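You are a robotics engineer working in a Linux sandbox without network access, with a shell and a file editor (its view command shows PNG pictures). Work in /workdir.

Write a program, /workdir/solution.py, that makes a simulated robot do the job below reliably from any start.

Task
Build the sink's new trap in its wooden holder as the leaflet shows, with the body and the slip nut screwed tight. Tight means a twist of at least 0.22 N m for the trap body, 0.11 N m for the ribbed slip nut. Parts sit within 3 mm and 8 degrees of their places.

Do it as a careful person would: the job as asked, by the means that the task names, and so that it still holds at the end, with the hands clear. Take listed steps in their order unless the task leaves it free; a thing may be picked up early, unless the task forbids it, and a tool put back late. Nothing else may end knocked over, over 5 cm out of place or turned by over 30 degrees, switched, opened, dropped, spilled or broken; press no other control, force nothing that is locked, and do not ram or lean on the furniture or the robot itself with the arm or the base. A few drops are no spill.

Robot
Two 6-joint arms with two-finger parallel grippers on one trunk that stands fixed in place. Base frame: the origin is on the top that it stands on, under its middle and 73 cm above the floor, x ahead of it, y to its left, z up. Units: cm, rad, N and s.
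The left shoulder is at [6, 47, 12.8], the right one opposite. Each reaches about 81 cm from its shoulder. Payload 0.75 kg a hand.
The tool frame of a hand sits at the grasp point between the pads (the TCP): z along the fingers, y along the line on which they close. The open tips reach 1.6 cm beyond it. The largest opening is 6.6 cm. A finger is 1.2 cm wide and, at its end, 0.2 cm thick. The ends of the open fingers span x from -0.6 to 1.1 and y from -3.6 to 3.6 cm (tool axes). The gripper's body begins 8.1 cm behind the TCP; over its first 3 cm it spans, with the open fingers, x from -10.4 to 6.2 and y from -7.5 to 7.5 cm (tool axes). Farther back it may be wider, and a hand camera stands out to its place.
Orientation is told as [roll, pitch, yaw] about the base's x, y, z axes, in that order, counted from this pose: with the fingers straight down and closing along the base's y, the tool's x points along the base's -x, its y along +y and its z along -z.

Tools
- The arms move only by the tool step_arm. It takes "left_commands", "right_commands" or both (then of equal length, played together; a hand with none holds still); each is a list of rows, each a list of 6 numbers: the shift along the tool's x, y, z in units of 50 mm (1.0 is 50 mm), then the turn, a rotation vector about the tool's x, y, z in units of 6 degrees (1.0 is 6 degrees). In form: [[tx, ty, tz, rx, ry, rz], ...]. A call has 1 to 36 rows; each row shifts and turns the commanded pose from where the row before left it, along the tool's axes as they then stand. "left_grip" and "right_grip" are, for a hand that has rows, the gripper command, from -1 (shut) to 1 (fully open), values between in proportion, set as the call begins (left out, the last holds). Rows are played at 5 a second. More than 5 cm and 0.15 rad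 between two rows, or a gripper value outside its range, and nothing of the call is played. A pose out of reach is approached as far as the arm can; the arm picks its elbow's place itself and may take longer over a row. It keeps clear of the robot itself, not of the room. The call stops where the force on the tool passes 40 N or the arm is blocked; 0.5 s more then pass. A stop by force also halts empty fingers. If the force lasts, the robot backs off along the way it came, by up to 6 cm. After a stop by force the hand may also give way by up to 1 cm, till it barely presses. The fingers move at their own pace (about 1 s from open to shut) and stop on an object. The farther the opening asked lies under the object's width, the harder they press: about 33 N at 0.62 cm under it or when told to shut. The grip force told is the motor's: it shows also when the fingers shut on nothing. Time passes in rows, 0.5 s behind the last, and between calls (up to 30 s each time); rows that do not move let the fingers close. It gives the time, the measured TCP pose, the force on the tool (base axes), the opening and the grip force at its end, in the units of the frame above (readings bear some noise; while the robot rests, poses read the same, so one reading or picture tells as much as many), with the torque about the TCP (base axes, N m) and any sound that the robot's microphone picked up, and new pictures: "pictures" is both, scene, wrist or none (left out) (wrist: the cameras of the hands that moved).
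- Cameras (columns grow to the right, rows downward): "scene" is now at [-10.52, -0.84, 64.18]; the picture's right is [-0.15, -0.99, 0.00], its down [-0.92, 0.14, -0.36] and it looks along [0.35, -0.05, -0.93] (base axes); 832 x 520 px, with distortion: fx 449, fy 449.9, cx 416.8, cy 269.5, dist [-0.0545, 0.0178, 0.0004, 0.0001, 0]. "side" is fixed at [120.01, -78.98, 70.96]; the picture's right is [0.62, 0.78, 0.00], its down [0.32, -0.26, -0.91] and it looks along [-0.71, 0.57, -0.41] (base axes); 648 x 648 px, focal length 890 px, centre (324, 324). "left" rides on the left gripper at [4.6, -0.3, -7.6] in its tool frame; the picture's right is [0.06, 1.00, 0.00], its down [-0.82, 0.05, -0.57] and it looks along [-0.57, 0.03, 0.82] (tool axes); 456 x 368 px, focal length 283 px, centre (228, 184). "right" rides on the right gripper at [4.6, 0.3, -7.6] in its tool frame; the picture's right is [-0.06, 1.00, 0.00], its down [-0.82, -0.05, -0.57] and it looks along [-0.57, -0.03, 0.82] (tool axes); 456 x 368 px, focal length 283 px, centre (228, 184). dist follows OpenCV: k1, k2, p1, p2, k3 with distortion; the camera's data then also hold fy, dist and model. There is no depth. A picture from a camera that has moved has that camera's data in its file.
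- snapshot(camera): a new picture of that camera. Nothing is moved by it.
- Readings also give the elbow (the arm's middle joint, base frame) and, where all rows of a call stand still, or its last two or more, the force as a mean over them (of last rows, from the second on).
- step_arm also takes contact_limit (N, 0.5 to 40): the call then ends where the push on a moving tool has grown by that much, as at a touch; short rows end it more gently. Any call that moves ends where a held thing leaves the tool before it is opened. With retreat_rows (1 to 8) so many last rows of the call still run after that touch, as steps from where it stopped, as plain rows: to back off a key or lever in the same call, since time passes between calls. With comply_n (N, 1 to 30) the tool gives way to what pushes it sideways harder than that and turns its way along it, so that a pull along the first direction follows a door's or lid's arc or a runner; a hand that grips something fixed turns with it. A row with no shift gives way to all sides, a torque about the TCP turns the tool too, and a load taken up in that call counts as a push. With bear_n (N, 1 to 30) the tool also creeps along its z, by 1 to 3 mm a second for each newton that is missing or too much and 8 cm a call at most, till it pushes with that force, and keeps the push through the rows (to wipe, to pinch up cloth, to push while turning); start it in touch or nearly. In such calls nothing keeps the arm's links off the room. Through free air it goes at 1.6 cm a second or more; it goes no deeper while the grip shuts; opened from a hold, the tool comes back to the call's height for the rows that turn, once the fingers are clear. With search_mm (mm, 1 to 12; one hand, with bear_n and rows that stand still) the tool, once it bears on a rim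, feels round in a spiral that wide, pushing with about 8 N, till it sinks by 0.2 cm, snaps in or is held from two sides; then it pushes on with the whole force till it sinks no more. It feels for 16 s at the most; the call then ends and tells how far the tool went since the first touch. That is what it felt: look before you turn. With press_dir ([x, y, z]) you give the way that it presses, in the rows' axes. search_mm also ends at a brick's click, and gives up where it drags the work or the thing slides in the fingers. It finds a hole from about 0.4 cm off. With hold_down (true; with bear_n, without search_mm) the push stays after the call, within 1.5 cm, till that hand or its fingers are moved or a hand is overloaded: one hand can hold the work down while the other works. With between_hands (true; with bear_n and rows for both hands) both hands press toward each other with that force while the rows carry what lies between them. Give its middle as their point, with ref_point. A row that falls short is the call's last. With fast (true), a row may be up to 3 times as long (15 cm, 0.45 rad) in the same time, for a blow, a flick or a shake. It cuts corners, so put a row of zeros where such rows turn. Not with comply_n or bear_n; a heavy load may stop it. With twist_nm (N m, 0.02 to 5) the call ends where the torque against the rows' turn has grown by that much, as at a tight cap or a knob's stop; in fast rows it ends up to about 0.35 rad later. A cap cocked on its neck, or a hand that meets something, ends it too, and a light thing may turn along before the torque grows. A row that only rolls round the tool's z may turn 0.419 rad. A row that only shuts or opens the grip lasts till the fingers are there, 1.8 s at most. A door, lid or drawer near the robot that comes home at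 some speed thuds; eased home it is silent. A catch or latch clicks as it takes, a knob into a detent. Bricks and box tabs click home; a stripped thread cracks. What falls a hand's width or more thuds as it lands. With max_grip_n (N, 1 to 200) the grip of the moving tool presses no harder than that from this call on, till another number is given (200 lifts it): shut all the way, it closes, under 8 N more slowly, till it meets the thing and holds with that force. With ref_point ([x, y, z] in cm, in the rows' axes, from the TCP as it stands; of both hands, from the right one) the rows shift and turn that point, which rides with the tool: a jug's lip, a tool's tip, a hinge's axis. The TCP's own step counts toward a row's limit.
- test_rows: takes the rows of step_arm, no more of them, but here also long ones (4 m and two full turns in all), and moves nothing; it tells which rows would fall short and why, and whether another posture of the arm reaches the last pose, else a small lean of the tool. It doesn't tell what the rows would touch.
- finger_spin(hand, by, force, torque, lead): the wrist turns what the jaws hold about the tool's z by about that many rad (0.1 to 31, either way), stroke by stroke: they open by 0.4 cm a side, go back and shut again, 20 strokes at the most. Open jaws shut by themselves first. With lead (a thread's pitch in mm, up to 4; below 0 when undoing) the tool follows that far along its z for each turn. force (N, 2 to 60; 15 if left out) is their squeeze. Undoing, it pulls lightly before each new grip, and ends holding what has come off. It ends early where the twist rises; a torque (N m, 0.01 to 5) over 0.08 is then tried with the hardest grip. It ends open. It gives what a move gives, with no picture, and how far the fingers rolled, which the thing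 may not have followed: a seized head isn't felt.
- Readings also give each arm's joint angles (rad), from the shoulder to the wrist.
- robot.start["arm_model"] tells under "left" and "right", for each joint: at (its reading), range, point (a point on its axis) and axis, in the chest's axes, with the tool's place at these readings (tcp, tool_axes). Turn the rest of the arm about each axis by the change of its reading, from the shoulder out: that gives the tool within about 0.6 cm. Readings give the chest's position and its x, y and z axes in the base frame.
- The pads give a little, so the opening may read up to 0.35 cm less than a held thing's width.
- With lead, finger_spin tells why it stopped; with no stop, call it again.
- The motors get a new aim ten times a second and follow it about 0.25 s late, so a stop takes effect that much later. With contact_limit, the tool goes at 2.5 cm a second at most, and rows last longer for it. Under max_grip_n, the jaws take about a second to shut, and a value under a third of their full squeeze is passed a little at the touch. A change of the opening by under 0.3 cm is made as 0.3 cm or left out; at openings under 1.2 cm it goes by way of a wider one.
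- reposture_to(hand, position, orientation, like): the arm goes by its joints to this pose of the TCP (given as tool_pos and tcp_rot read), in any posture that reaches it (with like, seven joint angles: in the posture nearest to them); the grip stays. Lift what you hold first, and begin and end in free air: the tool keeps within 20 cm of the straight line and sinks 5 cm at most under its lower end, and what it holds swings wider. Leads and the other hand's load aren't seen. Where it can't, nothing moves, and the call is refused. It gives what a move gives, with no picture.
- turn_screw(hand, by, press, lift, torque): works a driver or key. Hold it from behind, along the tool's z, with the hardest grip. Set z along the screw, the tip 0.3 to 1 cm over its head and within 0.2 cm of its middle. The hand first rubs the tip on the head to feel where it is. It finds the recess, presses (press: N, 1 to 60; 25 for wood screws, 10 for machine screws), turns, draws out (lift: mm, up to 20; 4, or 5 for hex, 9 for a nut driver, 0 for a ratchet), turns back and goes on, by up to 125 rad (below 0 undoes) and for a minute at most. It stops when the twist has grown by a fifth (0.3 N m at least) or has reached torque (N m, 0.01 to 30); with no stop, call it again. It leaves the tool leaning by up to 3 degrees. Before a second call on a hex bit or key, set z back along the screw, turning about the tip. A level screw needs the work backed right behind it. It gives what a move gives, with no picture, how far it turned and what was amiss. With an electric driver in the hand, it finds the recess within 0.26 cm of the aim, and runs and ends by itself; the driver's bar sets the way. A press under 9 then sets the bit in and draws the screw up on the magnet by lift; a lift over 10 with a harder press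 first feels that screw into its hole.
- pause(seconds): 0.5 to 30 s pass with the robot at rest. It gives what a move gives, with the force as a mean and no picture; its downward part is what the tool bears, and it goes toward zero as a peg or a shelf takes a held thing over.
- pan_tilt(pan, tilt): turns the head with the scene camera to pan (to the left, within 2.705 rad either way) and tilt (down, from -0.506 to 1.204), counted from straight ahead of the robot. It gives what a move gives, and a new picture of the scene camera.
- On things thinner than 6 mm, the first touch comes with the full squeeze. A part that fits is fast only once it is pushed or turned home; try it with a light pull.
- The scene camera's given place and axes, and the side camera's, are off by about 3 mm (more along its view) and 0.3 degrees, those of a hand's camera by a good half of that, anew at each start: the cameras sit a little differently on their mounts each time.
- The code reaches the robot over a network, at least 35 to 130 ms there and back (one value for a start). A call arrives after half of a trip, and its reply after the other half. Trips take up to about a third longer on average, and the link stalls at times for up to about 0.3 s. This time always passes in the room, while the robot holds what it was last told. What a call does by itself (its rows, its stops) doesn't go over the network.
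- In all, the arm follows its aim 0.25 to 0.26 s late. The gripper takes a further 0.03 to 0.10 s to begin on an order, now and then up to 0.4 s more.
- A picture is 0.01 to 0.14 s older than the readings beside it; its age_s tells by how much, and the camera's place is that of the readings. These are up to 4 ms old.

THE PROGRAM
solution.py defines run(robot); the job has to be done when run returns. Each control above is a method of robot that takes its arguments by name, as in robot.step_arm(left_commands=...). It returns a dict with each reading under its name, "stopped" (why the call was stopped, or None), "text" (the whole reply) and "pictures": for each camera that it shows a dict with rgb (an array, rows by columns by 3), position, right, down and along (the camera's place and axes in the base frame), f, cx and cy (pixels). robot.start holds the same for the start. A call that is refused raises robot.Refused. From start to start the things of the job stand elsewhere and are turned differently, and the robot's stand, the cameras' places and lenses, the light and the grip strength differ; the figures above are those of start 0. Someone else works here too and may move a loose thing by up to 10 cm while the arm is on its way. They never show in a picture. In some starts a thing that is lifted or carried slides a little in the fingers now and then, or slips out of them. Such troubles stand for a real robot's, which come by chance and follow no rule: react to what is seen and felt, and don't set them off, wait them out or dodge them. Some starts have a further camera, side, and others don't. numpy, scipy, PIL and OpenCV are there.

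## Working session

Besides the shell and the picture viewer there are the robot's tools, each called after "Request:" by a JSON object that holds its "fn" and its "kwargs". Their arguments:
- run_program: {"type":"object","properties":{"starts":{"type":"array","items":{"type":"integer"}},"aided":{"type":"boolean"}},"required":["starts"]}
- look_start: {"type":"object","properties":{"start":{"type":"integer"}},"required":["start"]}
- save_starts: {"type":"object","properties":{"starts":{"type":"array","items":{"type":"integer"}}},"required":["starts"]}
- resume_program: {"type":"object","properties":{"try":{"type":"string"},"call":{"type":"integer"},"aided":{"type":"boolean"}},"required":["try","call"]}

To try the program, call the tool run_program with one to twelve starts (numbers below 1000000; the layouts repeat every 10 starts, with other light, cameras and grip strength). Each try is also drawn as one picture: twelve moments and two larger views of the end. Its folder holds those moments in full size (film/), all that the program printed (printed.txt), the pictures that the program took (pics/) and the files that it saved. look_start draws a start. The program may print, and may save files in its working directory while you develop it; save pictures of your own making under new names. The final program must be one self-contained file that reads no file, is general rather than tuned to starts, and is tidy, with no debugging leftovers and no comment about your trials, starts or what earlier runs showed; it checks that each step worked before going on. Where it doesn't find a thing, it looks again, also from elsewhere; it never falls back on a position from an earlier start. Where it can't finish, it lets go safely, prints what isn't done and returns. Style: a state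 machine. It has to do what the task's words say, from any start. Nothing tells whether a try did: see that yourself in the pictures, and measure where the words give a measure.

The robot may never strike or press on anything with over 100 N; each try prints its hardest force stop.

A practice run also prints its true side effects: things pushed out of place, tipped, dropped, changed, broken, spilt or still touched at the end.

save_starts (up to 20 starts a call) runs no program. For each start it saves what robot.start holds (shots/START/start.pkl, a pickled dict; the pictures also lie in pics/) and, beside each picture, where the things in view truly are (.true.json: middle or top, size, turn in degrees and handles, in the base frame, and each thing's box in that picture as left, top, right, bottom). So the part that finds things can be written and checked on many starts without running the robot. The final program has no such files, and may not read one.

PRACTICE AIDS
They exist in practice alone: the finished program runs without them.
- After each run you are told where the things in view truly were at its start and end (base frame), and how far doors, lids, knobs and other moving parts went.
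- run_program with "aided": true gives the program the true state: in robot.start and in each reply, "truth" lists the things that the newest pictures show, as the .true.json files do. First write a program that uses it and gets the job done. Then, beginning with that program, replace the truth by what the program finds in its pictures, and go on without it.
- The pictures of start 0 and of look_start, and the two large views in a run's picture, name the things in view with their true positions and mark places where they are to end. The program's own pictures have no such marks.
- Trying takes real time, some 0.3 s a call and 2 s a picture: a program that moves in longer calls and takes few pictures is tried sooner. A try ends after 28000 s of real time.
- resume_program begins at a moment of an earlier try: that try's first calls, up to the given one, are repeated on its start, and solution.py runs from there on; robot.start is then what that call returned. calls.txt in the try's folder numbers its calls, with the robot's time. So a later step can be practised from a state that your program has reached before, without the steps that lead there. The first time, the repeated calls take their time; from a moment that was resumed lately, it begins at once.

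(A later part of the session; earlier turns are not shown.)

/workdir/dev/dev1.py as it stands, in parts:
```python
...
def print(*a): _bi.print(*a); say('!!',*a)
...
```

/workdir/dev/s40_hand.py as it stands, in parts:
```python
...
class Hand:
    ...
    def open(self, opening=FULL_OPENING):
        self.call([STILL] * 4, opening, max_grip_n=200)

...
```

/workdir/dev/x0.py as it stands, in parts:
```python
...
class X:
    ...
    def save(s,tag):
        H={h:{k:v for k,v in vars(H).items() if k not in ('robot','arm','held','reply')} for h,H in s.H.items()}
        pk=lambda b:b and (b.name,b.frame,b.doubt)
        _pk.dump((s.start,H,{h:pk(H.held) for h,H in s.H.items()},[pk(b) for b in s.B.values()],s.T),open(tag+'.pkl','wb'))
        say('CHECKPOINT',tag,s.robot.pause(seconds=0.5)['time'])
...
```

Request:
{"fn": "run_program", "kwargs": {"starts": [1000,1001,1002,1003,1004,1005,1006,1007,1008,1009], "aided": false}}

```text
start 1000: the program ran to its end; ended at 697 s after 432 calls; force stops 0; side effects: none; picture: runs/082_start1000/film.png
truly, at the start (base frame, cm): trap cup middle [21.3, -7.7, 3.0], turned -168.0 degrees; black seal middle [-4.6, -18.8, 1.4], turned 80.0 degrees; inlet pipe middle [6.2, -20.0, 3.8], turned -115.0 degrees; red washer middle [19.6, 4.9, 0.4], turned -85.0 degrees; steel waste fitting middle [16.3, 13.8, 2.0], turned -174.0 degrees; trap body middle [20.0, -24.9, 3.4], turned -121.0 degrees; ribbed slip nut middle [22.0, 22.8, 1.2], turned 107.0 degrees; seal rest middle [-4.6, -18.8, 0.6], turned 80.0 degrees
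truly, at the end (base frame, cm): trap cup middle [9.0, -10.0, 3.6], turned -153.0 degrees; black seal middle [9.0, -10.1, 5.4], turned -19.0 degrees; inlet pipe middle [9.0, -10.0, 13.9], turned -124.0 degrees; red washer middle [9.0, -10.0, 12.8], turned -63.0 degrees; steel waste fitting middle [9.0, -10.0, 18.0], turned 175.0 degrees; trap body middle [9.2, -8.7, 9.0], turned 80.0 degrees; ribbed slip nut middle [9.0, -10.0, 12.4], turned 74.0 degrees; seal rest middle [-4.5, -18.9, 0.6], turned 80.0 degrees
body: twist 0.37 N m
nut: twist 0.35 N m

start 1001: the program ran to its end; ended at 720 s after 455 calls; force stops 0; side effects: none; picture: runs/082_start1001/film.png
truly, at the start (base frame, cm): trap cup middle [4.5, 11.6, 3.0], turned -155.0 degrees; black seal middle [16.1, 28.0, 1.4], turned -59.0 degrees; inlet pipe middle [15.2, 14.5, 3.8], turned -157.0 degrees; red washer middle [10.1, -10.2, 0.4], turned 46.0 degrees; steel waste fitting middle [7.0, -18.3, 2.0], turned -90.0 degrees; trap body middle [27.1, 45.0, 3.4], turned 58.0 degrees; ribbed slip nut middle [19.2, -14.9, 1.2], turned 44.0 degrees; trap leaflet middle [37.6, 14.2, 13.3], turned -91.0 degrees; seal rest middle [16.1, 28.0, 0.6], turned -59.0 degrees
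truly, at the end (base frame, cm): trap cup middle [16.0, 5.0, 3.6], turned -153.0 degrees; black seal middle [16.0, 5.0, 5.4], turned -5.0 degrees; inlet pipe middle [16.0, 5.0, 13.9], turned -162.0 degrees; red washer middle [16.0, 5.0, 12.8], turned 41.0 degrees; steel waste fitting middle [16.0, 5.0, 18.0], turned -93.0 degrees; trap body middle [14.9, 5.7, 9.0], turned 145.0 degrees; ribbed slip nut middle [16.0, 5.0, 12.4], turned 26.0 degrees; seal rest middle [16.0, 28.1, 0.6], turned -59.0 degrees; trap leaflet middle [37.6, 14.2, 13.3], turned -91.0 degrees
setback while at pick (body): it is not where it was seen
body: twist 0.51 N m
nut: twist 0.36 N m

start 1002: the program ran to its end; ended at 747 s after 470 calls; force stops 0; side effects: none; picture: runs/082_start1002/film.png
truly, at the start (base frame, cm): trap cup middle [21.5, 21.4, 3.0], turned -66.0 degrees; black seal middle [20.1, 33.6, 1.4], turned -100.0 degrees; inlet pipe middle [23.1, -7.6, 3.8], turned -167.0 degrees; red washer middle [2.8, 22.1, 0.4], turned 19.0 degrees; steel waste fitting middle [15.6, -29.1, 2.0], turned -6.0 degrees; trap body middle [4.4, 30.7, 3.4], turned -10.0 degrees; ribbed slip nut middle [4.5, -22.9, 1.2], turned 102.0 degrees; trap leaflet middle [40.7, 12.9, 13.3], turned -86.0 degrees; seal rest middle [20.1, 33.6, 0.6], turned -100.0 degrees
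truly, at the end (base frame, cm): trap cup middle [11.0, 10.0, 3.6], turned -93.0 degrees; black seal middle [11.0, 9.9, 5.4], turned -165.0 degrees; inlet pipe middle [11.0, 9.9, 13.9], turned -169.0 degrees; red washer middle [11.0, 10.0, 12.8], turned -39.0 degrees; steel waste fitting middle [11.0, 10.0, 18.0], turned 116.0 degrees; trap body middle [9.7, 10.3, 9.0], turned 168.0 degrees; ribbed slip nut middle [11.0, 10.0, 12.4], turned 107.0 degrees; seal rest middle [20.0, 33.6, 0.6], turned -101.0 degrees; trap leaflet middle [40.7, 12.9, 13.3], turned -86.0 degrees
body: twist 0.39 N m
nut: twist 0.35 N m

start 1003: the program ran to its end; ended at 752 s after 452 calls; force stops 0; side effects: none; picture: runs/082_start1003/film.png
truly, at the start (base frame, cm): trap cup middle [10.3, 32.3, 3.0], turned 32.0 degrees; black seal middle [14.7, 21.6, 1.4], turned -74.0 degrees; inlet pipe middle [28.4, -3.9, 3.8], turned -33.0 degrees; red washer middle [3.7, -23.0, 0.4], turned -175.0 degrees; steel waste fitting middle [7.1, 8.3, 2.0], turned -96.0 degrees; trap body middle [30.1, 12.2, 3.4], turned 54.0 degrees; ribbed slip nut middle [19.4, -28.3, 1.2], turned 127.0 degrees; trap leaflet middle [49.5, 8.7, 13.3], turned -89.0 degrees; seal rest middle [14.7, 21.6, 0.6], turned -74.0 degrees
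truly, at the end (base frame, cm): trap cup middle [16.0, 5.0, 3.6], turned 27.0 degrees; black seal middle [16.0, 5.0, 5.4], turned -169.0 degrees; inlet pipe middle [16.0, 5.0, 13.9], turned -46.0 degrees; red washer middle [16.0, 5.0, 12.8], turned 171.0 degrees; steel waste fitting middle [16.1, 5.0, 18.0], turned -79.0 degrees; trap body middle [14.8, 4.6, 9.0], turned -163.0 degrees; ribbed slip nut middle [16.0, 5.0, 12.4], turned 150.0 degrees; seal rest middle [14.6, 21.7, 0.6], turned -74.0 degrees; trap leaflet middle [49.5, 8.7, 13.3], turned -89.0 degrees
body: twist 0.53 N m
setback while at pick (washer): the fingers are empty
nut: twist 0.41 N m

start 1004: the program ran to its end; ended at 649 s after 410 calls; force stops 0; side effects: none; picture: runs/082_start1004/film.png
truly, at the start (base frame, cm): trap cup middle [8.4, 10.6, 3.0], turned -116.0 degrees; black seal middle [10.4, 25.3, 1.4], turned -89.0 degrees; inlet pipe middle [0.0, -10.3, 3.8], turned -172.0 degrees; red washer middle [22.6, -21.1, 0.4], turned 119.0 degrees; steel waste fitting middle [13.4, -16.0, 2.0], turned -144.0 degrees; trap body middle [-3.3, 12.9, 3.4], turned -121.0 degrees; ribbed slip nut middle [2.0, -31.0, 1.2], turned 101.0 degrees; seal rest middle [10.4, 25.3, 0.6], turned -89.0 degrees
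truly, at the end (base frame, cm): trap cup middle [11.0, 0.0, 3.6], turned -93.0 degrees; black seal middle [11.1, 0.0, 5.4], turned 178.0 degrees; inlet pipe middle [11.0, 0.0, 13.9], turned -147.0 degrees; red washer middle [11.0, 0.0, 12.8], turned 114.0 degrees; steel waste fitting middle [11.1, 0.0, 18.0], turned -147.0 degrees; trap body middle [10.4, 1.1, 9.0], turned 121.0 degrees; ribbed slip nut middle [11.0, 0.0, 12.4], turned 45.0 degrees; seal rest middle [10.4, 25.3, 0.6], turned -89.0 degrees; trap leaflet middle [39.4, -2.7, 13.3], turned -89.0 degrees
body: twist 0.50 N m
nut: twist 0.42 N m

start 1005: the program ran to its end; ended at 789 s after 497 calls; force stops 0; side effects: none; picture: runs/082_start1005/film.png
truly, at the start (base frame, cm): trap cup middle [9.6, 21.5, 3.0], turned -162.0 degrees; black seal middle [20.1, 22.5, 1.4], turned -107.0 degrees; inlet pipe middle [25.5, 11.3, 3.8], turned -170.0 degrees; red washer middle [3.6, 8.9, 0.4], turned -69.0 degrees; steel waste fitting middle [4.7, -17.6, 2.0], turned 114.0 degrees; trap body middle [-0.9, 20.3, 3.4], turned -25.0 degrees; ribbed slip nut middle [20.2, -19.1, 1.2], turned -155.0 degrees; trap leaflet middle [39.1, 13.1, 13.3], turned -91.0 degrees; seal rest middle [20.1, 22.5, 0.6], turned -107.0 degrees
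truly, at the end (base frame, cm): trap cup middle [16.0, 5.0, 3.6], turned -153.0 degrees; black seal middle [16.0, 5.0, 5.4], turned -172.0 degrees; inlet pipe middle [16.0, 5.0, 13.9], turned -139.0 degrees; red washer middle [16.0, 5.0, 12.8], turned -78.0 degrees; steel waste fitting middle [16.0, 5.0, 18.0], turned 104.0 degrees; trap body middle [14.7, 5.3, 9.0], turned 168.0 degrees; ribbed slip nut middle [16.0, 5.0, 12.4], turned -158.0 degrees; seal rest middle [20.0, 22.5, 0.6], turned -107.0 degrees; trap leaflet middle [39.1, 13.1, 13.3], turned -91.0 degrees
body: twist 0.45 N m
setback while at pick (washer): the held part is not seen as expected
setback while at recover (washer): the fingers are empty
setback while at pick (washer): the held part is not seen as expected
setback while at recover (washer): the fingers are empty
nut: twist 0.37 N m

start 1006: the program ran to its end; ended at 800 s after 516 calls; force stops 0; side effects: none; picture: runs/082_start1006/film.png
truly, at the start (base frame, cm): trap cup middle [22.9, -7.6, 3.0], turned -85.0 degrees; black seal middle [5.2, -11.1, 1.4], turned 54.0 degrees; inlet pipe middle [14.4, 33.6, 3.8], turned -76.0 degrees; red washer middle [11.9, 22.4, 0.4], turned -9.0 degrees; steel waste fitting middle [23.0, 22.0, 2.0], turned -167.0 degrees; trap body middle [20.3, -18.4, 3.4], turned 73.0 degrees; ribbed slip nut middle [23.4, 5.3, 1.2], turned 40.0 degrees
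truly, at the end (base frame, cm): trap cup middle [9.0, 10.0, 3.6], turned -93.0 degrees; black seal middle [9.0, 10.0, 5.4], turned -36.0 degrees; inlet pipe middle [9.0, 10.0, 13.9], turned -117.0 degrees; red washer middle [9.0, 10.0, 12.8], turned -50.0 degrees; steel waste fitting middle [9.0, 10.0, 18.0], turned 152.0 degrees; trap body middle [8.8, 8.7, 9.0], turned -101.0 degrees; ribbed slip nut middle [9.0, 10.0, 12.4], turned 6.0 degrees; seal rest middle [5.2, -11.1, 0.6], turned 55.0 degrees
setback while at place (cup): stopped in row 11 (right hand): the held thing left the tool; the commanded pose is now the measured one
setback while at recover (cup): the fingers are empty
body: twist 0.47 N m
nut: twist 0.38 N m

start 1007: the program ran to its end; ended at 748 s after 444 calls; force stops 0; side effects: none; picture: runs/082_start1007/film.png
truly, at the start (base frame, cm): trap cup middle [24.8, -27.8, 3.0], turned -67.0 degrees; black seal middle [15.0, -29.1, 1.4], turned 81.0 degrees; inlet pipe middle [16.8, -19.4, 3.8], turned -154.0 degrees; red washer middle [27.6, -0.7, 0.4], turned 39.0 degrees; steel waste fitting middle [24.6, 18.7, 2.0], turned 140.0 degrees; trap body middle [1.1, -12.8, 3.4], turned 167.0 degrees; ribbed slip nut middle [5.7, 27.2, 1.2], turned 89.0 degrees; seal rest middle [15.0, -29.1, 0.6], turned 81.0 degrees
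truly, at the end (base frame, cm): trap cup middle [14.0, -5.0, 3.6], turned -33.0 degrees; black seal middle [14.0, -5.1, 5.4], turned 168.0 degrees; inlet pipe middle [14.0, -5.0, 13.9], turned -147.0 degrees; red washer middle [14.0, -5.0, 12.8], turned 48.0 degrees; steel waste fitting middle [14.0, -5.0, 18.0], turned 120.0 degrees; trap body middle [15.0, -5.8, 9.0], turned -40.0 degrees; ribbed slip nut middle [14.0, -5.0, 12.4], turned 124.0 degrees; seal rest middle [15.0, -29.2, 0.6], turned 81.0 degrees
setback while at pick (body): it is not where it was seen
body: twist 0.36 N m
nut: twist 0.36 N m

start 1008: the program ran to its end; ended at 883 s after 560 calls; force stops 0; side effects: none; picture: runs/082_start1008/film.png
truly, at the start (base frame, cm): trap cup middle [3.2, -21.6, 3.0], turned 41.0 degrees; black seal middle [31.4, 8.3, 1.4], turned -106.0 degrees; inlet pipe middle [25.0, -16.0, 3.8], turned -75.0 degrees; red washer middle [19.0, -22.8, 0.4], turned -14.0 degrees; steel waste fitting middle [29.1, -25.2, 2.0], turned 151.0 degrees; trap body middle [7.1, 23.2, 3.4], turned -51.0 degrees; ribbed slip nut middle [25.1, -40.4, 1.2], turned 34.0 degrees; trap leaflet middle [48.4, 2.3, 13.3], turned -86.0 degrees
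truly, at the end (base frame, cm): trap cup middle [16.0, -5.0, 3.6], turned 27.0 degrees; black seal middle [16.0, -5.0, 5.4], turned 1.0 degrees; inlet pipe middle [16.0, -5.0, 13.9], turned -61.0 degrees; red washer middle [16.0, -5.0, 12.8], turned 30.0 degrees; steel waste fitting middle [16.1, -5.0, 18.0], turned -163.0 degrees; trap body middle [14.7, -4.7, 9.0], turned 168.0 degrees; ribbed slip nut middle [16.0, -5.0, 12.4], turned 75.0 degrees; seal rest middle [31.3, 8.3, 0.6], turned -106.0 degrees
setback while at place (seal): stopped in row 30 (left hand): the held thing left the tool; the commanded pose is now the measured one
setback while at recover (seal): the fingers are empty
setback while at check_seal (seal): it is not on the cup
body: twist 0.37 N m
nut: twist 0.39 N m

start 1009: the program ran to its end; ended at 744 s after 453 calls; force stops 0; side effects: none; picture: runs/082_start1009/film.png
truly, at the start (base frame, cm): trap cup middle [24.7, -25.4, 3.0], turned 0.0 degrees; black seal middle [4.7, -25.9, 1.4], turned 51.0 degrees; inlet pipe middle [19.0, 20.2, 3.8], turned 0.0 degrees; red washer middle [8.5, 23.0, 0.4], turned -15.0 degrees; steel waste fitting middle [30.2, -7.6, 2.0], turned -149.0 degrees; trap body middle [31.3, -46.4, 3.4], turned 48.0 degrees; ribbed slip nut middle [28.1, 11.0, 1.2], turned -150.0 degrees; seal rest middle [4.7, -25.9, 0.6], turned 51.0 degrees
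truly, at the end (base frame, cm): trap cup middle [14.0, -5.0, 3.6], turned 27.0 degrees; black seal middle [14.1, -5.0, 5.4], turned -13.0 degrees; inlet pipe middle [14.0, -5.0, 13.9], turned -10.0 degrees; red washer middle [14.0, -5.0, 12.8], turned -29.0 degrees; steel waste fitting middle [14.0, -5.0, 18.0], turned -129.0 degrees; trap body middle [14.4, -6.2, 9.0], turned -70.0 degrees; ribbed slip nut middle [14.0, -5.0, 12.4], turned 179.0 degrees; seal rest middle [4.7, -26.0, 0.6], turned 51.0 degrees
setback while at pick (cup): it is not where it was seen
body: twist 0.36 N m
nut: twist 0.35 N m
```

View /workdir/runs/082_start1008/film.png

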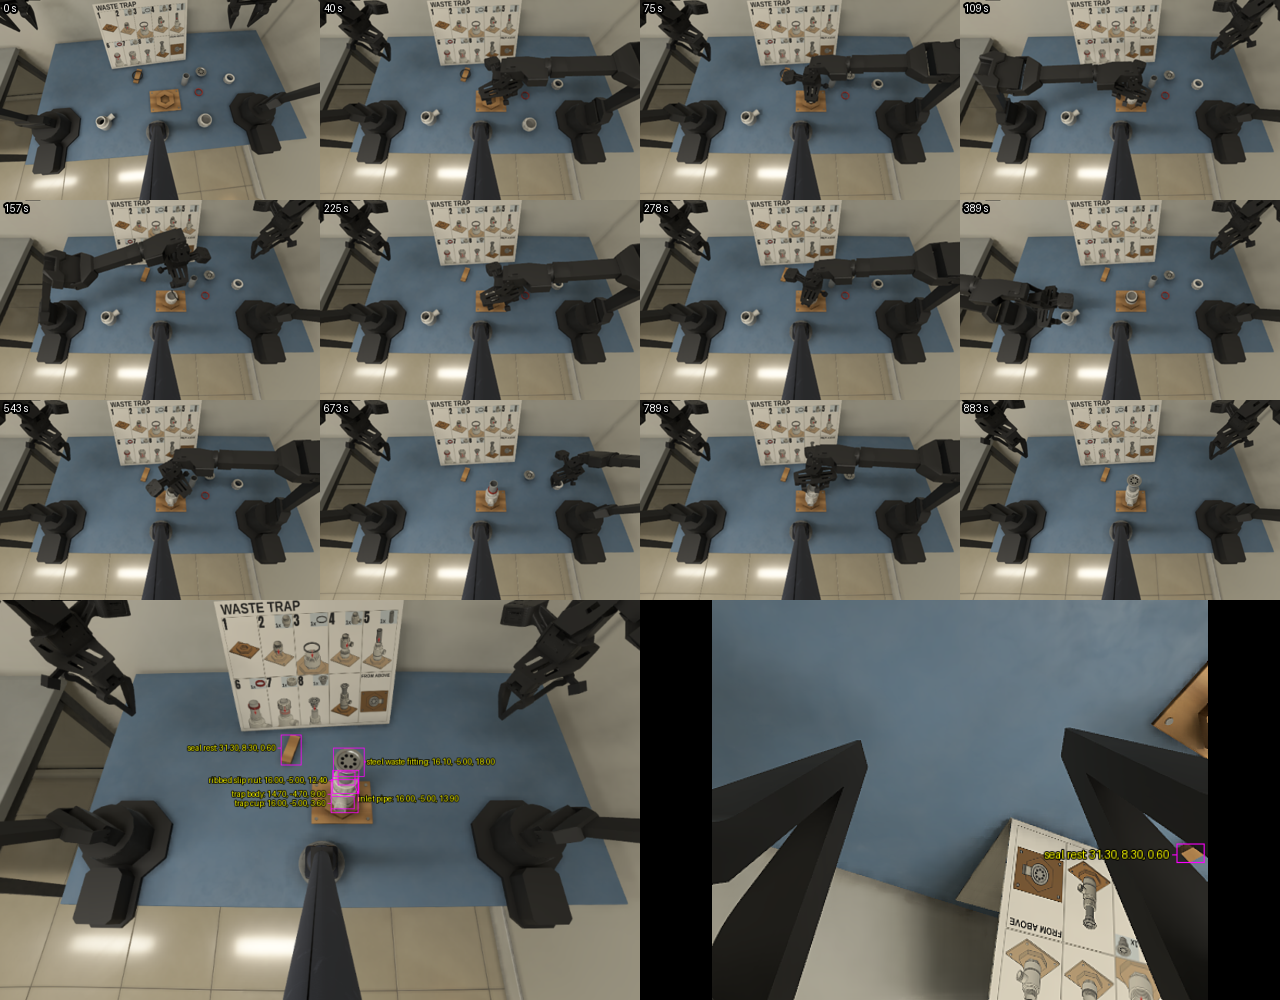

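```bash
cd /workdir/runs/082_start1008; ls; ls film; cat printed.txt
```

```text
calls.txt
film
film.png
pics
printed.txt
solution.py
00_0s.png
01_40s.png
02_75s.png
03_109s.png
04_157s.png
05_225s.png
06_278s.png
07_389s.png
08_543s.png
09_673s.png
10_789s.png
11_883s.png
setback while at place (seal): stopped in row 30 (left hand): the held thing left the tool; the commanded pose is now the measured one
setback while at recover (seal): the fingers are empty
setback while at check_seal (seal): it is not on the cup
body: twist 0.37 N m
nut: twist 0.39 N m
```

```bash
cd /workdir; ls v | head -80; ls start0/pics; cat shots/0/pics/*scene*.true.json | head -60
```

```text
a.png
b.png
c.png
log.txt
m.jpg
views0.pkl
views0b.pkl
views3.pkl
views3b.pkl
views6.pkl
views6b.pkl
views7.pkl
views7b.pkl
000_left.json
000_left.png
000_right.json
000_right.png
000_scene.json
000_scene.png
000_side.json
000_side.png
{"time_s": 0.0, "things": [{"name": "trap cup", "centre": [21.3, -7.7, 3.0], "size": [5.8, 5.8, 6.0], "yaw": -168.0, "tilt": 0, "foot_top_z": [0.0, 6.0], "box": [411, 190, 449, 235]}, {"name": "black seal", "centre": [-4.6, -18.8, 1.4], "size": [5.7, 5.7, 0.4], "yaw": 80.0, "tilt": 0, "foot_top_z": [1.2, 1.6], "box": [516, 352, 559, 396]}, {"name": "inlet pipe", "centre": [6.2, -20.0, 3.8], "size": [3.1, 3.1, 7.5], "yaw": -115.0, "tilt": 0, "foot_top_z": [0.0, 7.5], "box": [515, 275, 550, 312]}, {"name": "red washer", "centre": [19.6, 4.9, 0.4], "size": [4.0, 4.0, 0.8], "yaw": -85.0, "tilt": 0, "foot_top_z": [0.0, 0.8], "box": [337, 229, 364, 255]}, {"name": "steel waste fitting", "centre": [16.3, 13.8, 2.0], "size": [5.6, 5.6, 3.9], "yaw": -174.0, "tilt": 0, "foot_top_z": [0.0, 3.9], "box": [270, 243, 309, 279]}, {"name": "trap body", "centre": [20.0, -24.9, 3.4], "size":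 [8.2, 5.7, 6.8], "yaw": -121.0, "tilt": 0, "foot_top_z": [0.0, 6.8], "box": [509, 179, 569, 229]}, {"name": "ribbed slip nut", "centre": [22.0, 22.8, 1.2], "size": [5.1, 5.1, 2.4], "yaw": 107.0, "tilt": 0, "foot_top_z": [0.0, 2.4], "box": [215, 223, 253, 259]}]}
```

View /workdir/start0/pics/000_scene.png

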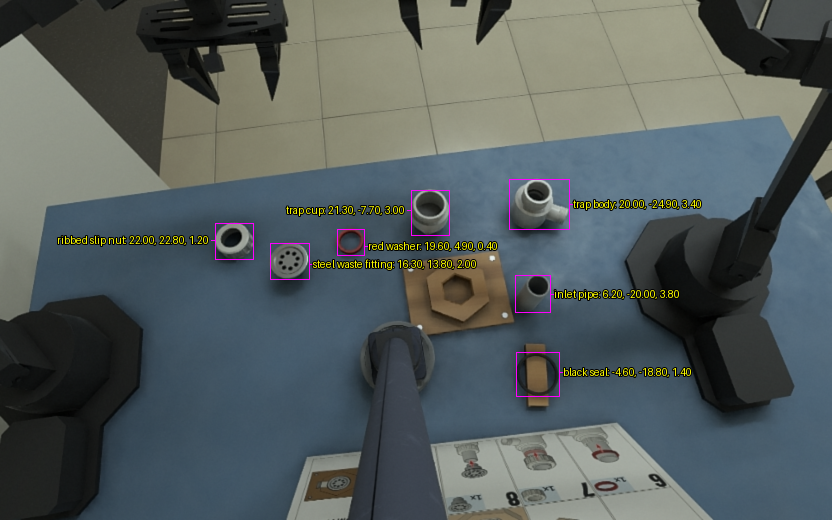

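```bash
cd /workdir/runs/082_start1008; ls pics | head -20; ls pics | wc -l; python3 -c "
from PIL import Image
im=Image.open('film/11_883s.png'); print(im.size)
"
```

```text
000_left.json
000_left.png
000_right.json
000_right.png
000_scene.json
000_scene.png
000_side.json
000_side.png
001_scene.json
001_scene.png
005_scene.json
005_scene.png
006_right.json
006_right.png
010_right.json
010_right.png
014_right.json
014_right.png
018_right.json
018_right.png
196
(640, 400)
```

```bash
cd /workdir/runs/082_start1008; python3 -c "
from PIL import Image
im=Image.open('pics/005_scene.png'); print(im.size)
im.crop((260,0,560,200)).resize((1500,1000),Image.LANCZOS).save('/workdir/v/a.png')
"
```

```text
(832, 520)
```

View /workdir/v/a.png

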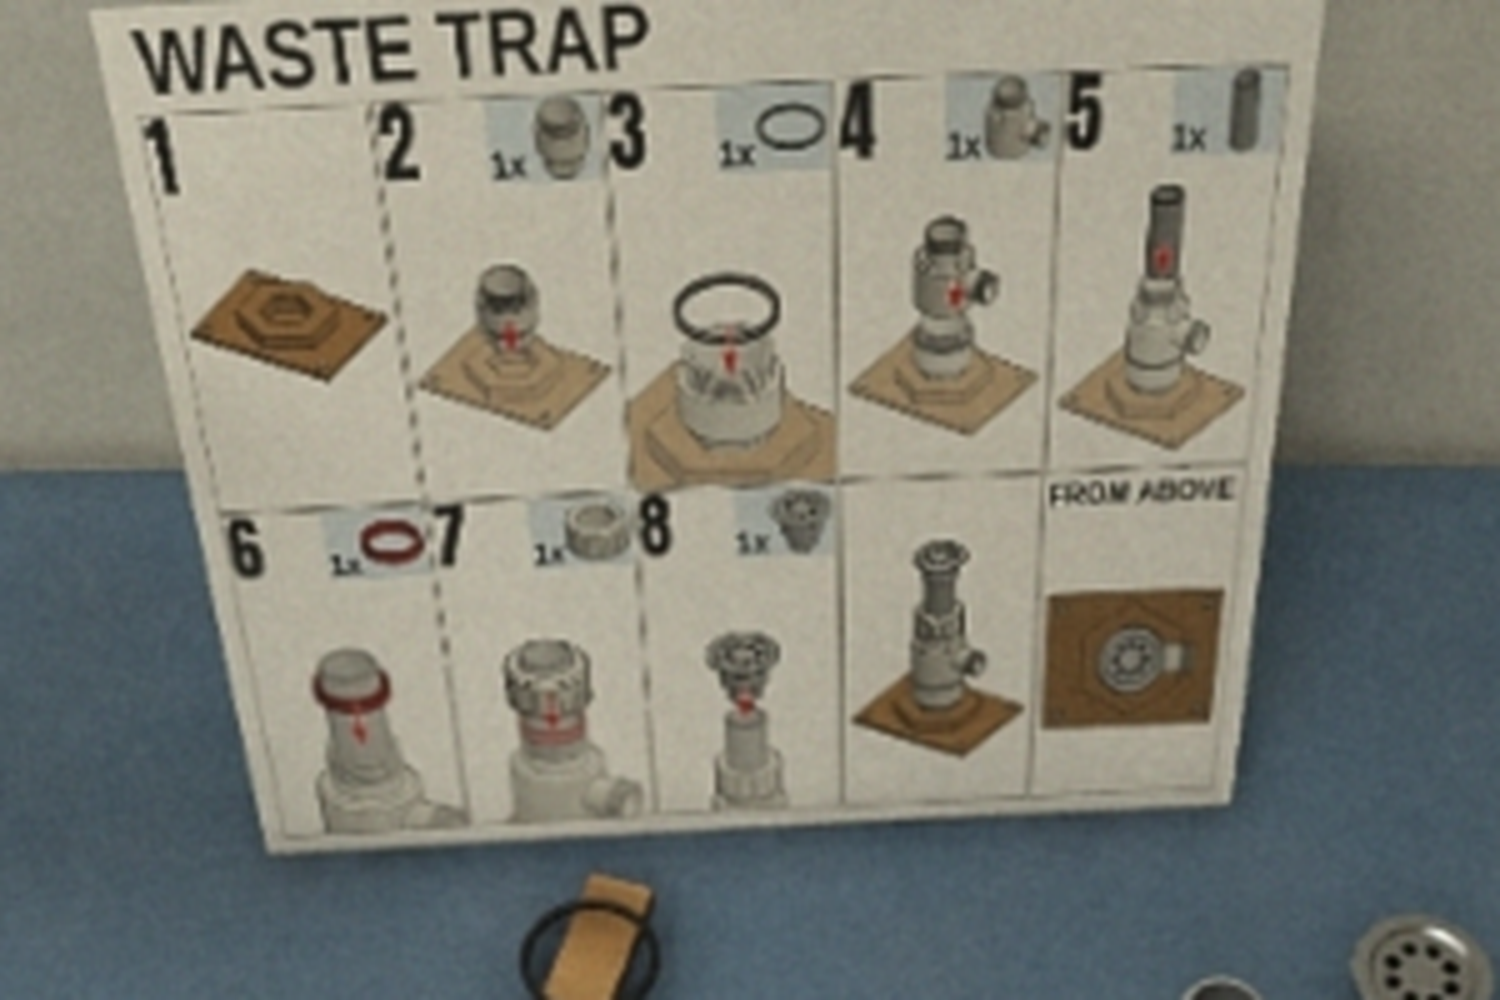

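```bash
cd /workdir/dev; cat dev1.py | head -150; grep -n "body" ../runs/081_start140/log.txt | cut -c1-260 | head -70
```

```text
# ---- dev wrapper: logging, checkpoints, resume
import io as _io, os as _os, traceback as _tb, builtins as _bi
_T0=_time.time(); _G=globals()
def print(*a): _bi.print(*a); say('!!',*a)
class Counted:
    def __init__(s,robot,n=0): s._r=robot; s.start=robot.start; s.Refused=robot.Refused; s.n=n; s.t=robot.start.get('time',0); s.truth={}; s.last=None
    def __getattr__(s,k):
        f=getattr(s._r,k)
        def g(**kw):
            s.n+=1; r=f(**kw); s.t=r.get('time',s.t); s.last=r
            for t in r.get('truth',[]): s.truth[NAMES.get(t['name'],t['name'])]=t
            if r.get('stopped'): say('      STOP',s.n,r['stopped'][:150])
            if k=='test_rows' and 'short' in r['text']: say('      test',r['text'][:200])
            for key in r:
                if 'sound' in key or 'heard' in key: say('      SOUND',s.n,key,r[key])
            return r
        return g
def _pid(o):
    if isinstance(o,Counted): return 'robot'
    if isinstance(o,type) and _G.get(o.__name__) is o and o.__module__==Job.__module__: return 'cls:'+o.__name__
    if isinstance(o,list):
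        for k,v in SHAPES.items():
            if o is v: return 'shape:'+k
    if isinstance(o,np.ndarray) and o.size>50000: return 'big'
def _dump(job,state,path):
    p=_pk.Pickler(open(path,'wb')); p.persistent_id=_pid; p.dump((job,state))
def _load(path,robot):
    u=_pk.Unpickler(open(path,'rb')); u.persistent_load=lambda i:robot if i=='robot' else None if i=='big' else _G[i[4:]] if i.startswith('cls:') else SHAPES[i[6:]]
    return u.load()
_look=Bench.look; _tag=['']
def _look2(s,hand):
    t0=_time.process_time(); p0=hand.pose; v=_look(s,hand); bs=[b for b in s.things.values() if b.seen>=8]; txt=''
    if hand.held:
        h=hand.held; txt='[%s %.2f/%d at %s ax %s] '%(h.name,h.support,h.seen,h.frame[:3,3],np.degrees(h.frame[:2,2]).round(1))
        r=v.riders; v.riders=r[:1]; n=shot(_tag[0],v,bs+[Body(h.name,h.pieces,v.frame@inverse(hand.mount)@h.frame)],s.bodies()); v.riders=r
    else: n=shot(_tag[0],v,bs,s.bodies())
    d=twist_between(p0,hand.pose)
    say('   look',n,hand.side[0],txt+' '.join('%s %.2f/%d'%(b.name,b.support,b.seen) for b in bs),'| d %.1fmm %.1fdeg'%(norm(d[:3])*10,math.degrees(norm(d[3:]))),'%.1fs'%(_time.process_time()-t0))
    return v
Bench.look=_look2
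def _wrap(cls,name,fmt):
    f=getattr(cls,name)
    def g(s,*a,**k):
        t0=_time.process_time(); r=f(s,*a,**k); m=fmt(s,a,r,_time.process_time()-t0)
        if m: say('     ',m)
        return r
    g.__name__=name; setattr(cls,name,g)
_trace=[]
_sh=Hand.shift
def _shift(s,*a,**k):
    import sys; r=_sh(s,*a,**k); _trace.append((s.pose,s.push))
    if sys._getframe(1).f_code.co_name in('place','free_seal'): say('      shift',(np.array(a[0][:3])*10).round(1),'->',((s.load[:3,3] if s.held else carry(s.pose,(0.35,0,1.6)))-_B[0].axis(0)).round(2),'F%.1f'%s.push)
    return r
_B=[None]
Hand.shift=_shift
def _steps(s,t):
    f=s.held.frame if s.held else np.eye(4); o=' '.join('(%.1f %.1f %.1f|%.0f)'%(*((p@f-t@f)[:3,3]*10),F) for p,F in _trace[-14:]); _trace.clear(); return o
_wrap(Hand,'lower_to',lambda s,a,r,t:(len(_trace),_trace.clear(),'lower %s mm F%.1f %s'%((-s.miss(a[0])*10).round(1),s.push,'' if r else 'BLOCKED'))[2])
_wrap(Hand,'land',lambda s,a,r,t:'land '+_steps(s,a[0]))
def _sag(s,a,r,t):
    d=twist_between(s.aim,s.reading); b=s.arm.bearing(s.aim[:3,3]); Rz=about_z(-b)
    return 'move %s reach %.0f z %.0f roll %.1f sag %s %s miss %s'%(s.side[0],norm((s.aim[:3,3]-s.arm.shoulder)[:2]),s.aim[2,3],s.arm.roll(s.aim),(Rz@d[:3]*10).round(1),np.degrees(Rz@d[3:]).round(1),(-s.miss(a[-1])*10).round(1))
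_wrap(Hand,'move',_sag)
_wrap(Hand,'open',lambda s,a,r,t:a and a[0]<6 and 'open %.2f w%.2f %s'%(a[0],s.opening,[s.robot.truth.get('seal',{}).get(k) for k in('centre','tilt')]))
_rise=Hand.rise
def _rise2(s,h):
    p=s.pose; r=_rise(s,h); d=twist_between(p,s.pose); Rz=about_z(-s.arm.bearing(p[:3,3])); _trace.clear()
    say('      rise %.1f reach %.0f: %s %s'%(h,norm((p[:3,3]-s.arm.shoulder)[:2]),(Rz@d[:3]*10).round(1),np.degrees(Rz@d[3:]).round(1))); return r
Hand.rise=_rise2
_J=[]; _call=Hand.call
def _call2(s,rows,*a,**k):
    r=_call(s,rows,*a,**k); _J.append(dict(side=s.side,aim=s.aim,reading=s.reading,joints=s.joints,cmd=s.arm.joints_for(s.aim),got=s.arm.joints_for(s.reading),push=s.push,w=s.opening,rows=rows,stopped=r['stopped'],tag=_tag[0],n=s.robot.n)); return r
Hand.call=_call2
def nextparam():
    L=open('/workdir/dev/queue.txt').read().strip().split('\n'); n=int(L[0]); return eval(L[1+len([d for d in _os.listdir('/workdir/runs') if int(d[:3])>n])-1])
_dk=[]
def _dark(s,a,r,t):
    _dk.append(r)
    if len(_dk)%len(SEAL_LIES)==0:
        D=np.reshape(_dk,(-1,len(SEAL_LIES))); v=a[0]; _pk.dump(dict(rgb=v.rgb.astype(np.uint8),view={k:x for k,x in vars(v).items() if k in('frame','focal','centre','dist','size','doubt')},cup=s.things['cup'].frame,truth=_R[0].truth.get('seal')),open('dark%03d.pkl'%_n[0],'wb'))
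        m='dark flat %.2f best %d %.2f'%(D[-1,0],1+D[-1,1:].argmax(),D[-1,1:].max())
        if len(D)==3: M=D.mean(0); i=1+M[1:].argmax(); m+=' || MEAN flat %.2f best slant %d (az %.0f) %.2f true %s'%(M[0],(i-1)%5,(i-1)//5*22.5,M[i],[_R[0].truth.get('seal',{}).get(k) for k in('centre','tilt')]); _dk.clear()
        return m
_wrap(Bench,'darkness',_dark)
_wrap(Job,'feel_for_pocket',lambda s,a,r,t:'pocket '+' '.join('%.1f/%.2f|%.0f'%(math.degrees(heading(p)),p[2,3],F) for p,F in _trace))
_wrap(Planner,'grip_for',lambda s,a,r,t:r and 'grip %s lean %.2f roll %.1f %.1fs'%(a[0].side,lean(r.pose()),a[0].arm.roll(r.pose()),t))
_wrap(Hand,'shut',lambda s,a,r,t:'shut w%.2f'%s.opening)
_wrap(Hand,'find_mount',lambda s,a,r,t:'mount %s %s'%(r,s.mount[:3,3]))
_wrap(Hand,'roll_by',lambda s,a,r,t:'roll %.2f -> %.2f T%.2f F%.1f %s'%(a[0],s.arm.roll(s.pose),s.twist,s.push,(s.pose@s.held.frame)[:3,3]))
_wrap(Planner,'route',lambda s,a,r,t:(r is None or t>1.5) and 'route %s to %s %.1fs'%(r and len(r),a[1][:3,3],t))
_wrap(Bench,'read_yaw',lambda s,a,r,t:'yaw %s %.1f'%(r,math.degrees(heading(s.things[a[1]].frame))%60))
def _found(s,a,r,t):
    shot('scan',a[0].view,[b for b in s.things.values()],s.bodies())
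    return 'scan %d -> %s %.1fs'%(_n[0],' '.join('%s %s %.2f'%(b.name,b.frame[:3,3].round(1),b.support) for b in s.things.values()),t)
def _stray(s,a,r,t):
    shot('stray',a[0].view,[b for _,b in r[:1]],s.bodies())
    return 'stray %d -> %s %.1fs'%(_n[0],' | '.join('%.2f %s tilt %.0f h %.0f %.2f/%d'%(l,carry(b.frame,UP*PARTS[b.name].height/2).round(1),math.degrees(tilt_of(b.frame)),math.degrees(math.atan2(b.frame[1,2],b.frame[0,2])),b.support,b.seen) for l,b in r[:3]),t)
_wrap(Bench,'find_stray',_stray)
_fs=Bench.find_stray
def _fs2(s,scan,name):
    _pk.dump(dict(pic=dict(rgb=scan.view.rgb.astype(np.uint8)),view={k:v for k,v in vars(scan.view).items() if k in('frame','focal','centre','dist','size','doubt')},riders=[(b.name,b.frame,[(vars(p)) for p in b.pieces] if b.name=='fingers' else None) for b in scan.view.riders],
        things={k:(b.frame,b.doubt) for k,b in s.things.items()},fixed=[(b.name,b.frame) for b in s.fixed],table=s.table,stack=s.stack,name=name,truth=_R[0].truth.get(name)),open('stray%03d.pkl'%(_n[0]+1),'wb'))
    return _fs(s,scan,name)
Bench.find_stray=_fs2; _R=[None]
_wrap(Planner,'free_spot',lambda s,a,r,t:'free spot %s %.1fs'%(r is not None and '%s tilt %.0f lean %.2f roll %.1f'%(r[:3,3],math.degrees(tilt_of(r)),lean(r@inverse(a[0].held.frame)),a[0].arm.roll(r@inverse(a[0].held.frame))),t))
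_wrap(Bench,'find_parts',_found)
import random as _random
def _drop(job,mode,rng):
    hand=job.hand; part=job.part; p=hand.pose; frac=rng.uniform(0.35,0.9); way=None
    if mode in 'BC':
        seat=pose(job.bench.axis(part.lands)); above=part.mouth-part.lands+3.0
        turned=job.planner.best_of(hand,job.planner.putting_options(hand,seat,above))
        if turned is not None:
            goal=raised(seat,above)@turned@inverse(hand.held.frame); way=job.planner.route(hand,goal)
            if mode=='C':
                hand.move(*way); job.see_hold(); goal=pose((rng.gauss(0,.25),rng.gauss(0,.25),-rng.uniform(0,2)))@goal; way=[goal]; frac=1.0
    if way is None:
        for _ in range(60):
            goal=pose((rng.uniform(-5,5),rng.uniform(-5,5),rng.uniform(0,4)))@p
            if mode in 'DE': goal=goal@pose(axes=leaning(rng.choice([-0.9,1.1,1.3]) if mode=='E' else rng.choice([-0.6,0.6,0.9])))
            if job.planner.room(hand,[goal])>1.5:
                way=job.planner.route(hand,goal)
                if way and hand.can_go(*way): break
        if mode in 'DE': frac=1.0
        if not way: way=[raised(p,1.0)]
    play=hand.play
    def split(aims,**k):
        n=min(len(aims)-1,max(1,int(len(aims)*frac))); r=play(aims[:n],**k); return r or play(aims[n:]+aims[-1:]*2,opening=min(6.6,hand.opening+1.5),**k)
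    hand.play=split
    try: hand.move(*way)
    finally: del hand.play
    hand.open(); hand.shut(part.force); say('   DROP',mode,'from',hand.load[:3,3]); job.feel_hold()
    return job.place
def run(robot):
    R=Counted(robot); state=None; _R[0]=R
    if robot.start.get('time',1)>0.5:
        d,n=open('/workdir/dev/resume.txt').read().split()[:2]; R.n=int(n)
        job,name=_load('/workdir/runs/%s/ck%s.pkl'%(d,n),R); state=getattr(job,name)
        if not hasattr(job,'detours'): job.detours=collections.Counter(); job.guesses=[]
        job.bench.fixed=[Body(b.name,SHAPES[b.name],b.frame) for b in job.bench.fixed]
        if _os.path.exists('/workdir/dev/patch.py'): 
            env=dict(_G,job=job,state=state); exec(open('/workdir/dev/patch.py').read(),env); state=env['state']
    else: job=Job(R); state=job.survey
    _B[0]=job.bench
    stop=open('/workdir/dev/stop.txt').read().split() if _os.path.exists('/workdir/dev/stop.txt') else []
    plan=open('/workdir/dev/drops.txt').read().split() if _os.path.exists('/workdir/dev/drops.txt') else []
    rng=_random.Random(int(abs(robot.start['left_tool_pos'][0]*100)))
    if not hasattr(job,'dropped'): job.dropped=[]
    while state:
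        modes=dict(w.split(':') for w in plan if ':' in w)
4:      scan 1 -> holder [  9.1 -10.   -0. ] 0.64 rest [ -4.5 -18.8  -0. ] 0.81 washer [19.8  4.9  0. ] 0.83 cup [21.4 -7.7 -0. ] 0.84 seal [ -4.5 -18.7   1.2] 0.83 body [ 20.8 -23.8   0. ] 0.78 nut [22.2 22.8  0. ] 0.72 fitting [16.5 13.8 -0. ] 0.69 pipe [  6
8:   look 2 r holder 0.79/417 rest 0.00/24 washer 0.86/64 cup 0.84/45 seal 0.49/63 body 0.96/55 nut 0.78/65 fitting 0.60/68 pipe 0.80/30 | d 2.0mm 3.2deg 2.8s
12:   look 4 r holder 0.77/457 washer 0.85/71 cup 0.81/150 body 0.89/9 pipe 0.87/122 | d 0.8mm 0.1deg 0.3s
69:   look 20 r holder 0.78/325 rest 0.93/27 washer 0.88/67 body 1.00/25 nut 0.67/43 fitting 0.55/74 pipe 0.75/44 cup 0.90/165 seal 0.55/121 | d 0.3mm 0.1deg 0.5s
74:== body choose call 95 t 145 real 280 cpu 30 right est [-0.06  0.04  5.16] 0.4deg true [9.0, -10.0, 5.4] yaw -12.0 tilt 0
76:== body pick call 96 t 145 real 281 cpu 30 right est [ 20.77 -23.82   0.  ] 0.0deg true [20.0, -24.9, 3.4] yaw -121.0 tilt 0
78:   look 22 r holder 0.79/84 washer 0.85/27 body 0.89/188 nut 0.53/58 fitting 0.00/13 | d 0.3mm 0.1deg 0.3s
80:   look 23 r holder 0.77/43 washer 0.86/21 body 0.91/217 nut 0.00/11 fitting 0.00/18 | d 0.1mm 0.0deg 0.3s
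82:   look 24 r holder 0.60/15 washer 0.45/38 body 0.92/274 | d 0.1mm 0.1deg 0.2s
86:   look 25 r [body 0.89/230 at [0.02 0.01 6.78] ax [ 0.1 -0.2]] holder 0.76/98 nut 0.00/56 fitting 0.00/15 | d 0.1mm 0.0deg 0.3s
87:== body place call 112 t 170 real 313 cpu 31 right  true [19.8, -24.8, 9.8] yaw -121.0 tilt 0
89:   look 26 r [body 0.91/230 at [0.03 0.01 6.78] ax [-0.  -0.2]] holder 0.84/75 nut 0.74/47 fitting 0.65/80 cup 0.76/25 seal 0.75/36 | d 0.4mm 0.0deg 0.4s
91:   look 27 r [body 0.89/230 at [0.02 0.01 6.78] ax [ 0.  -0.2]] holder 0.83/83 nut 0.82/39 fitting 0.63/79 cup 0.54/13 seal 0.67/24 | d 0.4mm 0.0deg 0.3s
93:== body screw call 126 t 186 real 340 cpu 32 right  true [9.0, -11.2, 9.7] yaw -90.0 tilt 0
96:== body regrip call 128 t 190 real 348 cpu 32 right  true [8.1, -9.0, 9.6] yaw 133.0 tilt 0
99:   look 28 r holder 0.91/116 rest 0.95/84 pipe 0.78/102 cup 0.56/36 seal 0.98/43 body 0.85/279 | d 0.6mm 0.2deg 0.5s
102:== body screw call 137 t 204 real 360 cpu 33 right  true [8.1, -9.0, 9.6] yaw 133.0 tilt 0
107:== body regrip call 141 t 213 real 374 cpu 33 right  true [8.0, -10.9, 9.4] yaw -142.0 tilt 1
110:   look 29 r holder 0.89/146 rest 0.91/76 pipe 0.83/104 cup 0.61/36 seal 0.85/47 body 0.89/269 | d 0.3mm 0.1deg 0.4s
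113:== body screw call 150 t 227 real 385 cpu 33 right  true [8.0, -10.8, 9.4] yaw -142.0 tilt 0
118:== body regrip call 154 t 239 real 403 cpu 34 right  true [9.8, -11.2, 9.2] yaw -56.0 tilt 1
121:   look 30 r holder 0.88/132 rest 0.94/84 pipe 0.83/104 cup 0.62/39 seal 0.82/49 body 0.85/271 | d 0.3mm 0.2deg 0.5s
124:== body screw call 163 t 253 real 417 cpu 34 right  true [9.8, -11.1, 9.2] yaw -56.0 tilt 0
135:!! body: twist 0.34 N m
136:== body check call 172 t 271 real 469 cpu 34 right  true [9.2, -8.8, 9.0] yaw 80.0 tilt 0
139:   look 31 r holder 0.90/147 pipe 0.78/102 cup 0.87/38 seal 0.79/52 body 0.84/241 | d 0.5mm 0.1deg 0.4s
144:   look 32 r holder 0.75/261 rest 0.92/93 washer 0.84/61 nut 0.76/55 fitting 0.70/50 pipe 0.94/124 cup 0.83/64 seal 0.66/59 body 0.92/220 | d 0.8mm 0.1deg 0.5s
146:   look 33 r holder 0.77/260 rest 0.86/90 washer 0.72/57 nut 0.88/32 pipe 0.88/164 cup 0.85/74 seal 0.52/67 body 0.94/223 | d 0.3mm 0.0deg 0.6s
148:   look 34 r holder 0.72/225 rest 0.77/77 washer 0.67/54 nut 0.50/8 pipe 0.90/199 cup 0.84/81 seal 0.57/72 body 0.95/129 | d 0.1mm 0.0deg 0.5s
152:   look 35 r [pipe 0.91/161 at [1.09 0.   6.36] ax [-9.6 -0.1]] holder 0.82/77 rest 0.92/97 fitting 0.62/21 body 0.92/114 | d 0.4mm 0.0deg 0.4s
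155:   look 36 r [pipe 0.89/161 at [1.1  0.01 6.35] ax [-9.7 -0.2]] holder 0.83/71 nut 0.80/76 fitting 0.71/34 body 0.81/95 | d 0.4mm 0.1deg 0.2s
157:   look 37 r [pipe 0.93/161 at [1.1  0.01 6.35] ax [-9.7 -0.1]] holder 0.94/71 nut 0.82/74 fitting 0.60/58 body 0.79/120 | d 0.2mm 0.0deg 0.3s
162:   look 38 r holder 0.93/68 washer 0.84/68 nut 0.86/76 fitting 0.63/71 body 0.75/106 pipe 0.88/128 | d 0.1mm 0.0deg 0.4s
178:   look 43 r [washer 0.77/259 at [ 0.39 -0.01  1.64] ax [ 1.4 -0.6]] holder 0.77/97 nut 0.50/16 fitting 0.47/51 cup 0.78/27 body 0.78/131 pipe 0.77/43 | d 0.4mm 0.1deg 0.4s
180:   look 44 r [washer 0.81/258 at [ 0.38 -0.01  1.65] ax [ 1.5 -0. ]] holder 0.85/87 fitting 0.60/42 cup 0.79/28 seal 1.00/14 body 0.80/126 pipe 0.64/72 | d 0.1mm 0.0deg 0.4s
185:   look 45 r holder 0.87/105 nut 0.80/79 fitting 0.64/70 cup 0.82/22 seal 1.00/11 body 0.90/123 pipe 0.81/77 washer 0.73/84 | d 0.2mm 0.0deg 0.5s
190:   look 46 l holder 0.73/266 rest 0.83/24 cup 0.68/41 seal 0.67/36 body 0.74/191 pipe 0.88/110 washer 0.81/81 | d 8.7mm 3.9deg 1.2s
192:   look 47 l holder 0.76/303 rest 0.85/26 cup 0.64/36 seal 0.51/39 body 0.79/215 pipe 0.60/30 washer 0.60/88 | d 0.2mm 0.1deg 0.4s
194:   look 48 l holder 0.80/263 rest 0.93/70 cup 0.79/39 seal 0.59/41 body 0.85/227 pipe 0.94/112 washer 0.70/103 | d 0.5mm 0.1deg 0.6s
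198:   look 49 l holder 0.59/105 nut 0.90/185 fitting 0.52/71 cup 0.91/11 seal 0.82/11 body 0.69/26 pipe 0.00/19 | d 5.1mm 0.4deg 0.5s
200:   look 50 l holder 0.71/85 nut 0.84/337 fitting 0.65/83 cup 0.94/17 seal 0.78/23 body 0.76/46 washer 0.64/11 | d 0.8mm 0.1deg 0.4s
202:   look 51 l holder 0.73/44 nut 0.92/367 fitting 0.71/86 cup 0.94/17 seal 0.77/31 body 0.76/45 | d 0.6mm 0.1deg 0.5s
211:   look 54 l [nut 0.89/350 at [0.48 0.03 2.26] ax [-27.1   0.1]] holder 0.85/27 rest 0.91/78 body 0.68/19 pipe 0.81/36 washer 0.75/51 | d 0.3mm 0.1deg 0.3s
218:   look 55 r holder 0.77/102 rest 0.93/72 cup 0.80/20 seal 0.78/23 body 0.79/78 pipe 0.81/95 washer 0.56/9 nut 0.79/150 | d 0.5mm 0.2deg 0.5s
220:   look 56 r holder 0.86/107 rest 0.97/33 cup 0.93/27 seal 0.91/32 body 0.75/100 pipe 0.83/145 washer 0.00/8 nut 0.77/231 | d 0.4mm 0.1deg 0.5s
231:   look 57 r holder 0.89/111 rest 0.83/23 cup 0.86/29 seal 0.89/36 body 0.74/104 pipe 0.88/152 washer 0.00/10 nut 0.80/241 | d 0.5mm 0.2deg 0.6s
242:   look 58 r holder 0.83/109 rest 0.73/15 cup 0.89/28 seal 0.86/36 body 0.74/110 pipe 0.84/165 washer 0.00/13 nut 0.85/249 | d 0.3mm 0.1deg 0.6s
253:   look 59 r holder 0.86/118 rest 0.75/12 cup 0.87/30 seal 0.83/36 body 0.75/110 pipe 0.88/167 washer 0.00/15 nut 0.86/243 | d 0.5mm 0.1deg 0.6s
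264:   look 60 r holder 0.83/109 rest 0.79/14 cup 0.87/31 seal 0.87/38 body 0.70/108 pipe 0.88/169 washer 0.00/19 nut 0.80/237 | d 0.1mm 0.1deg 0.6s
280:   look 61 r holder 0.85/118 rest 0.90/72 cup 0.80/25 seal 0.71/28 body 0.83/88 pipe 0.75/102 washer 0.75/16 nut 0.79/140 | d 0.3mm 0.1deg 0.5s
298:   look 67 r [fitting 0.86/223 at [1.03 0.01 4.05] ax [-19.   -0.2]] holder 0.87/31 body 0.88/8 pipe 0.86/76 nut 0.86/72 | d 0.2mm 0.0deg 0.3s
311:END todo [] setbacks {'cup': 0, 'seal': 0, 'body': 0, 'pipe': 0, 'washer': 0, 'nut': 0, 'fitting': 0, 'end': 0} calls 443 t 681 real 1026
```

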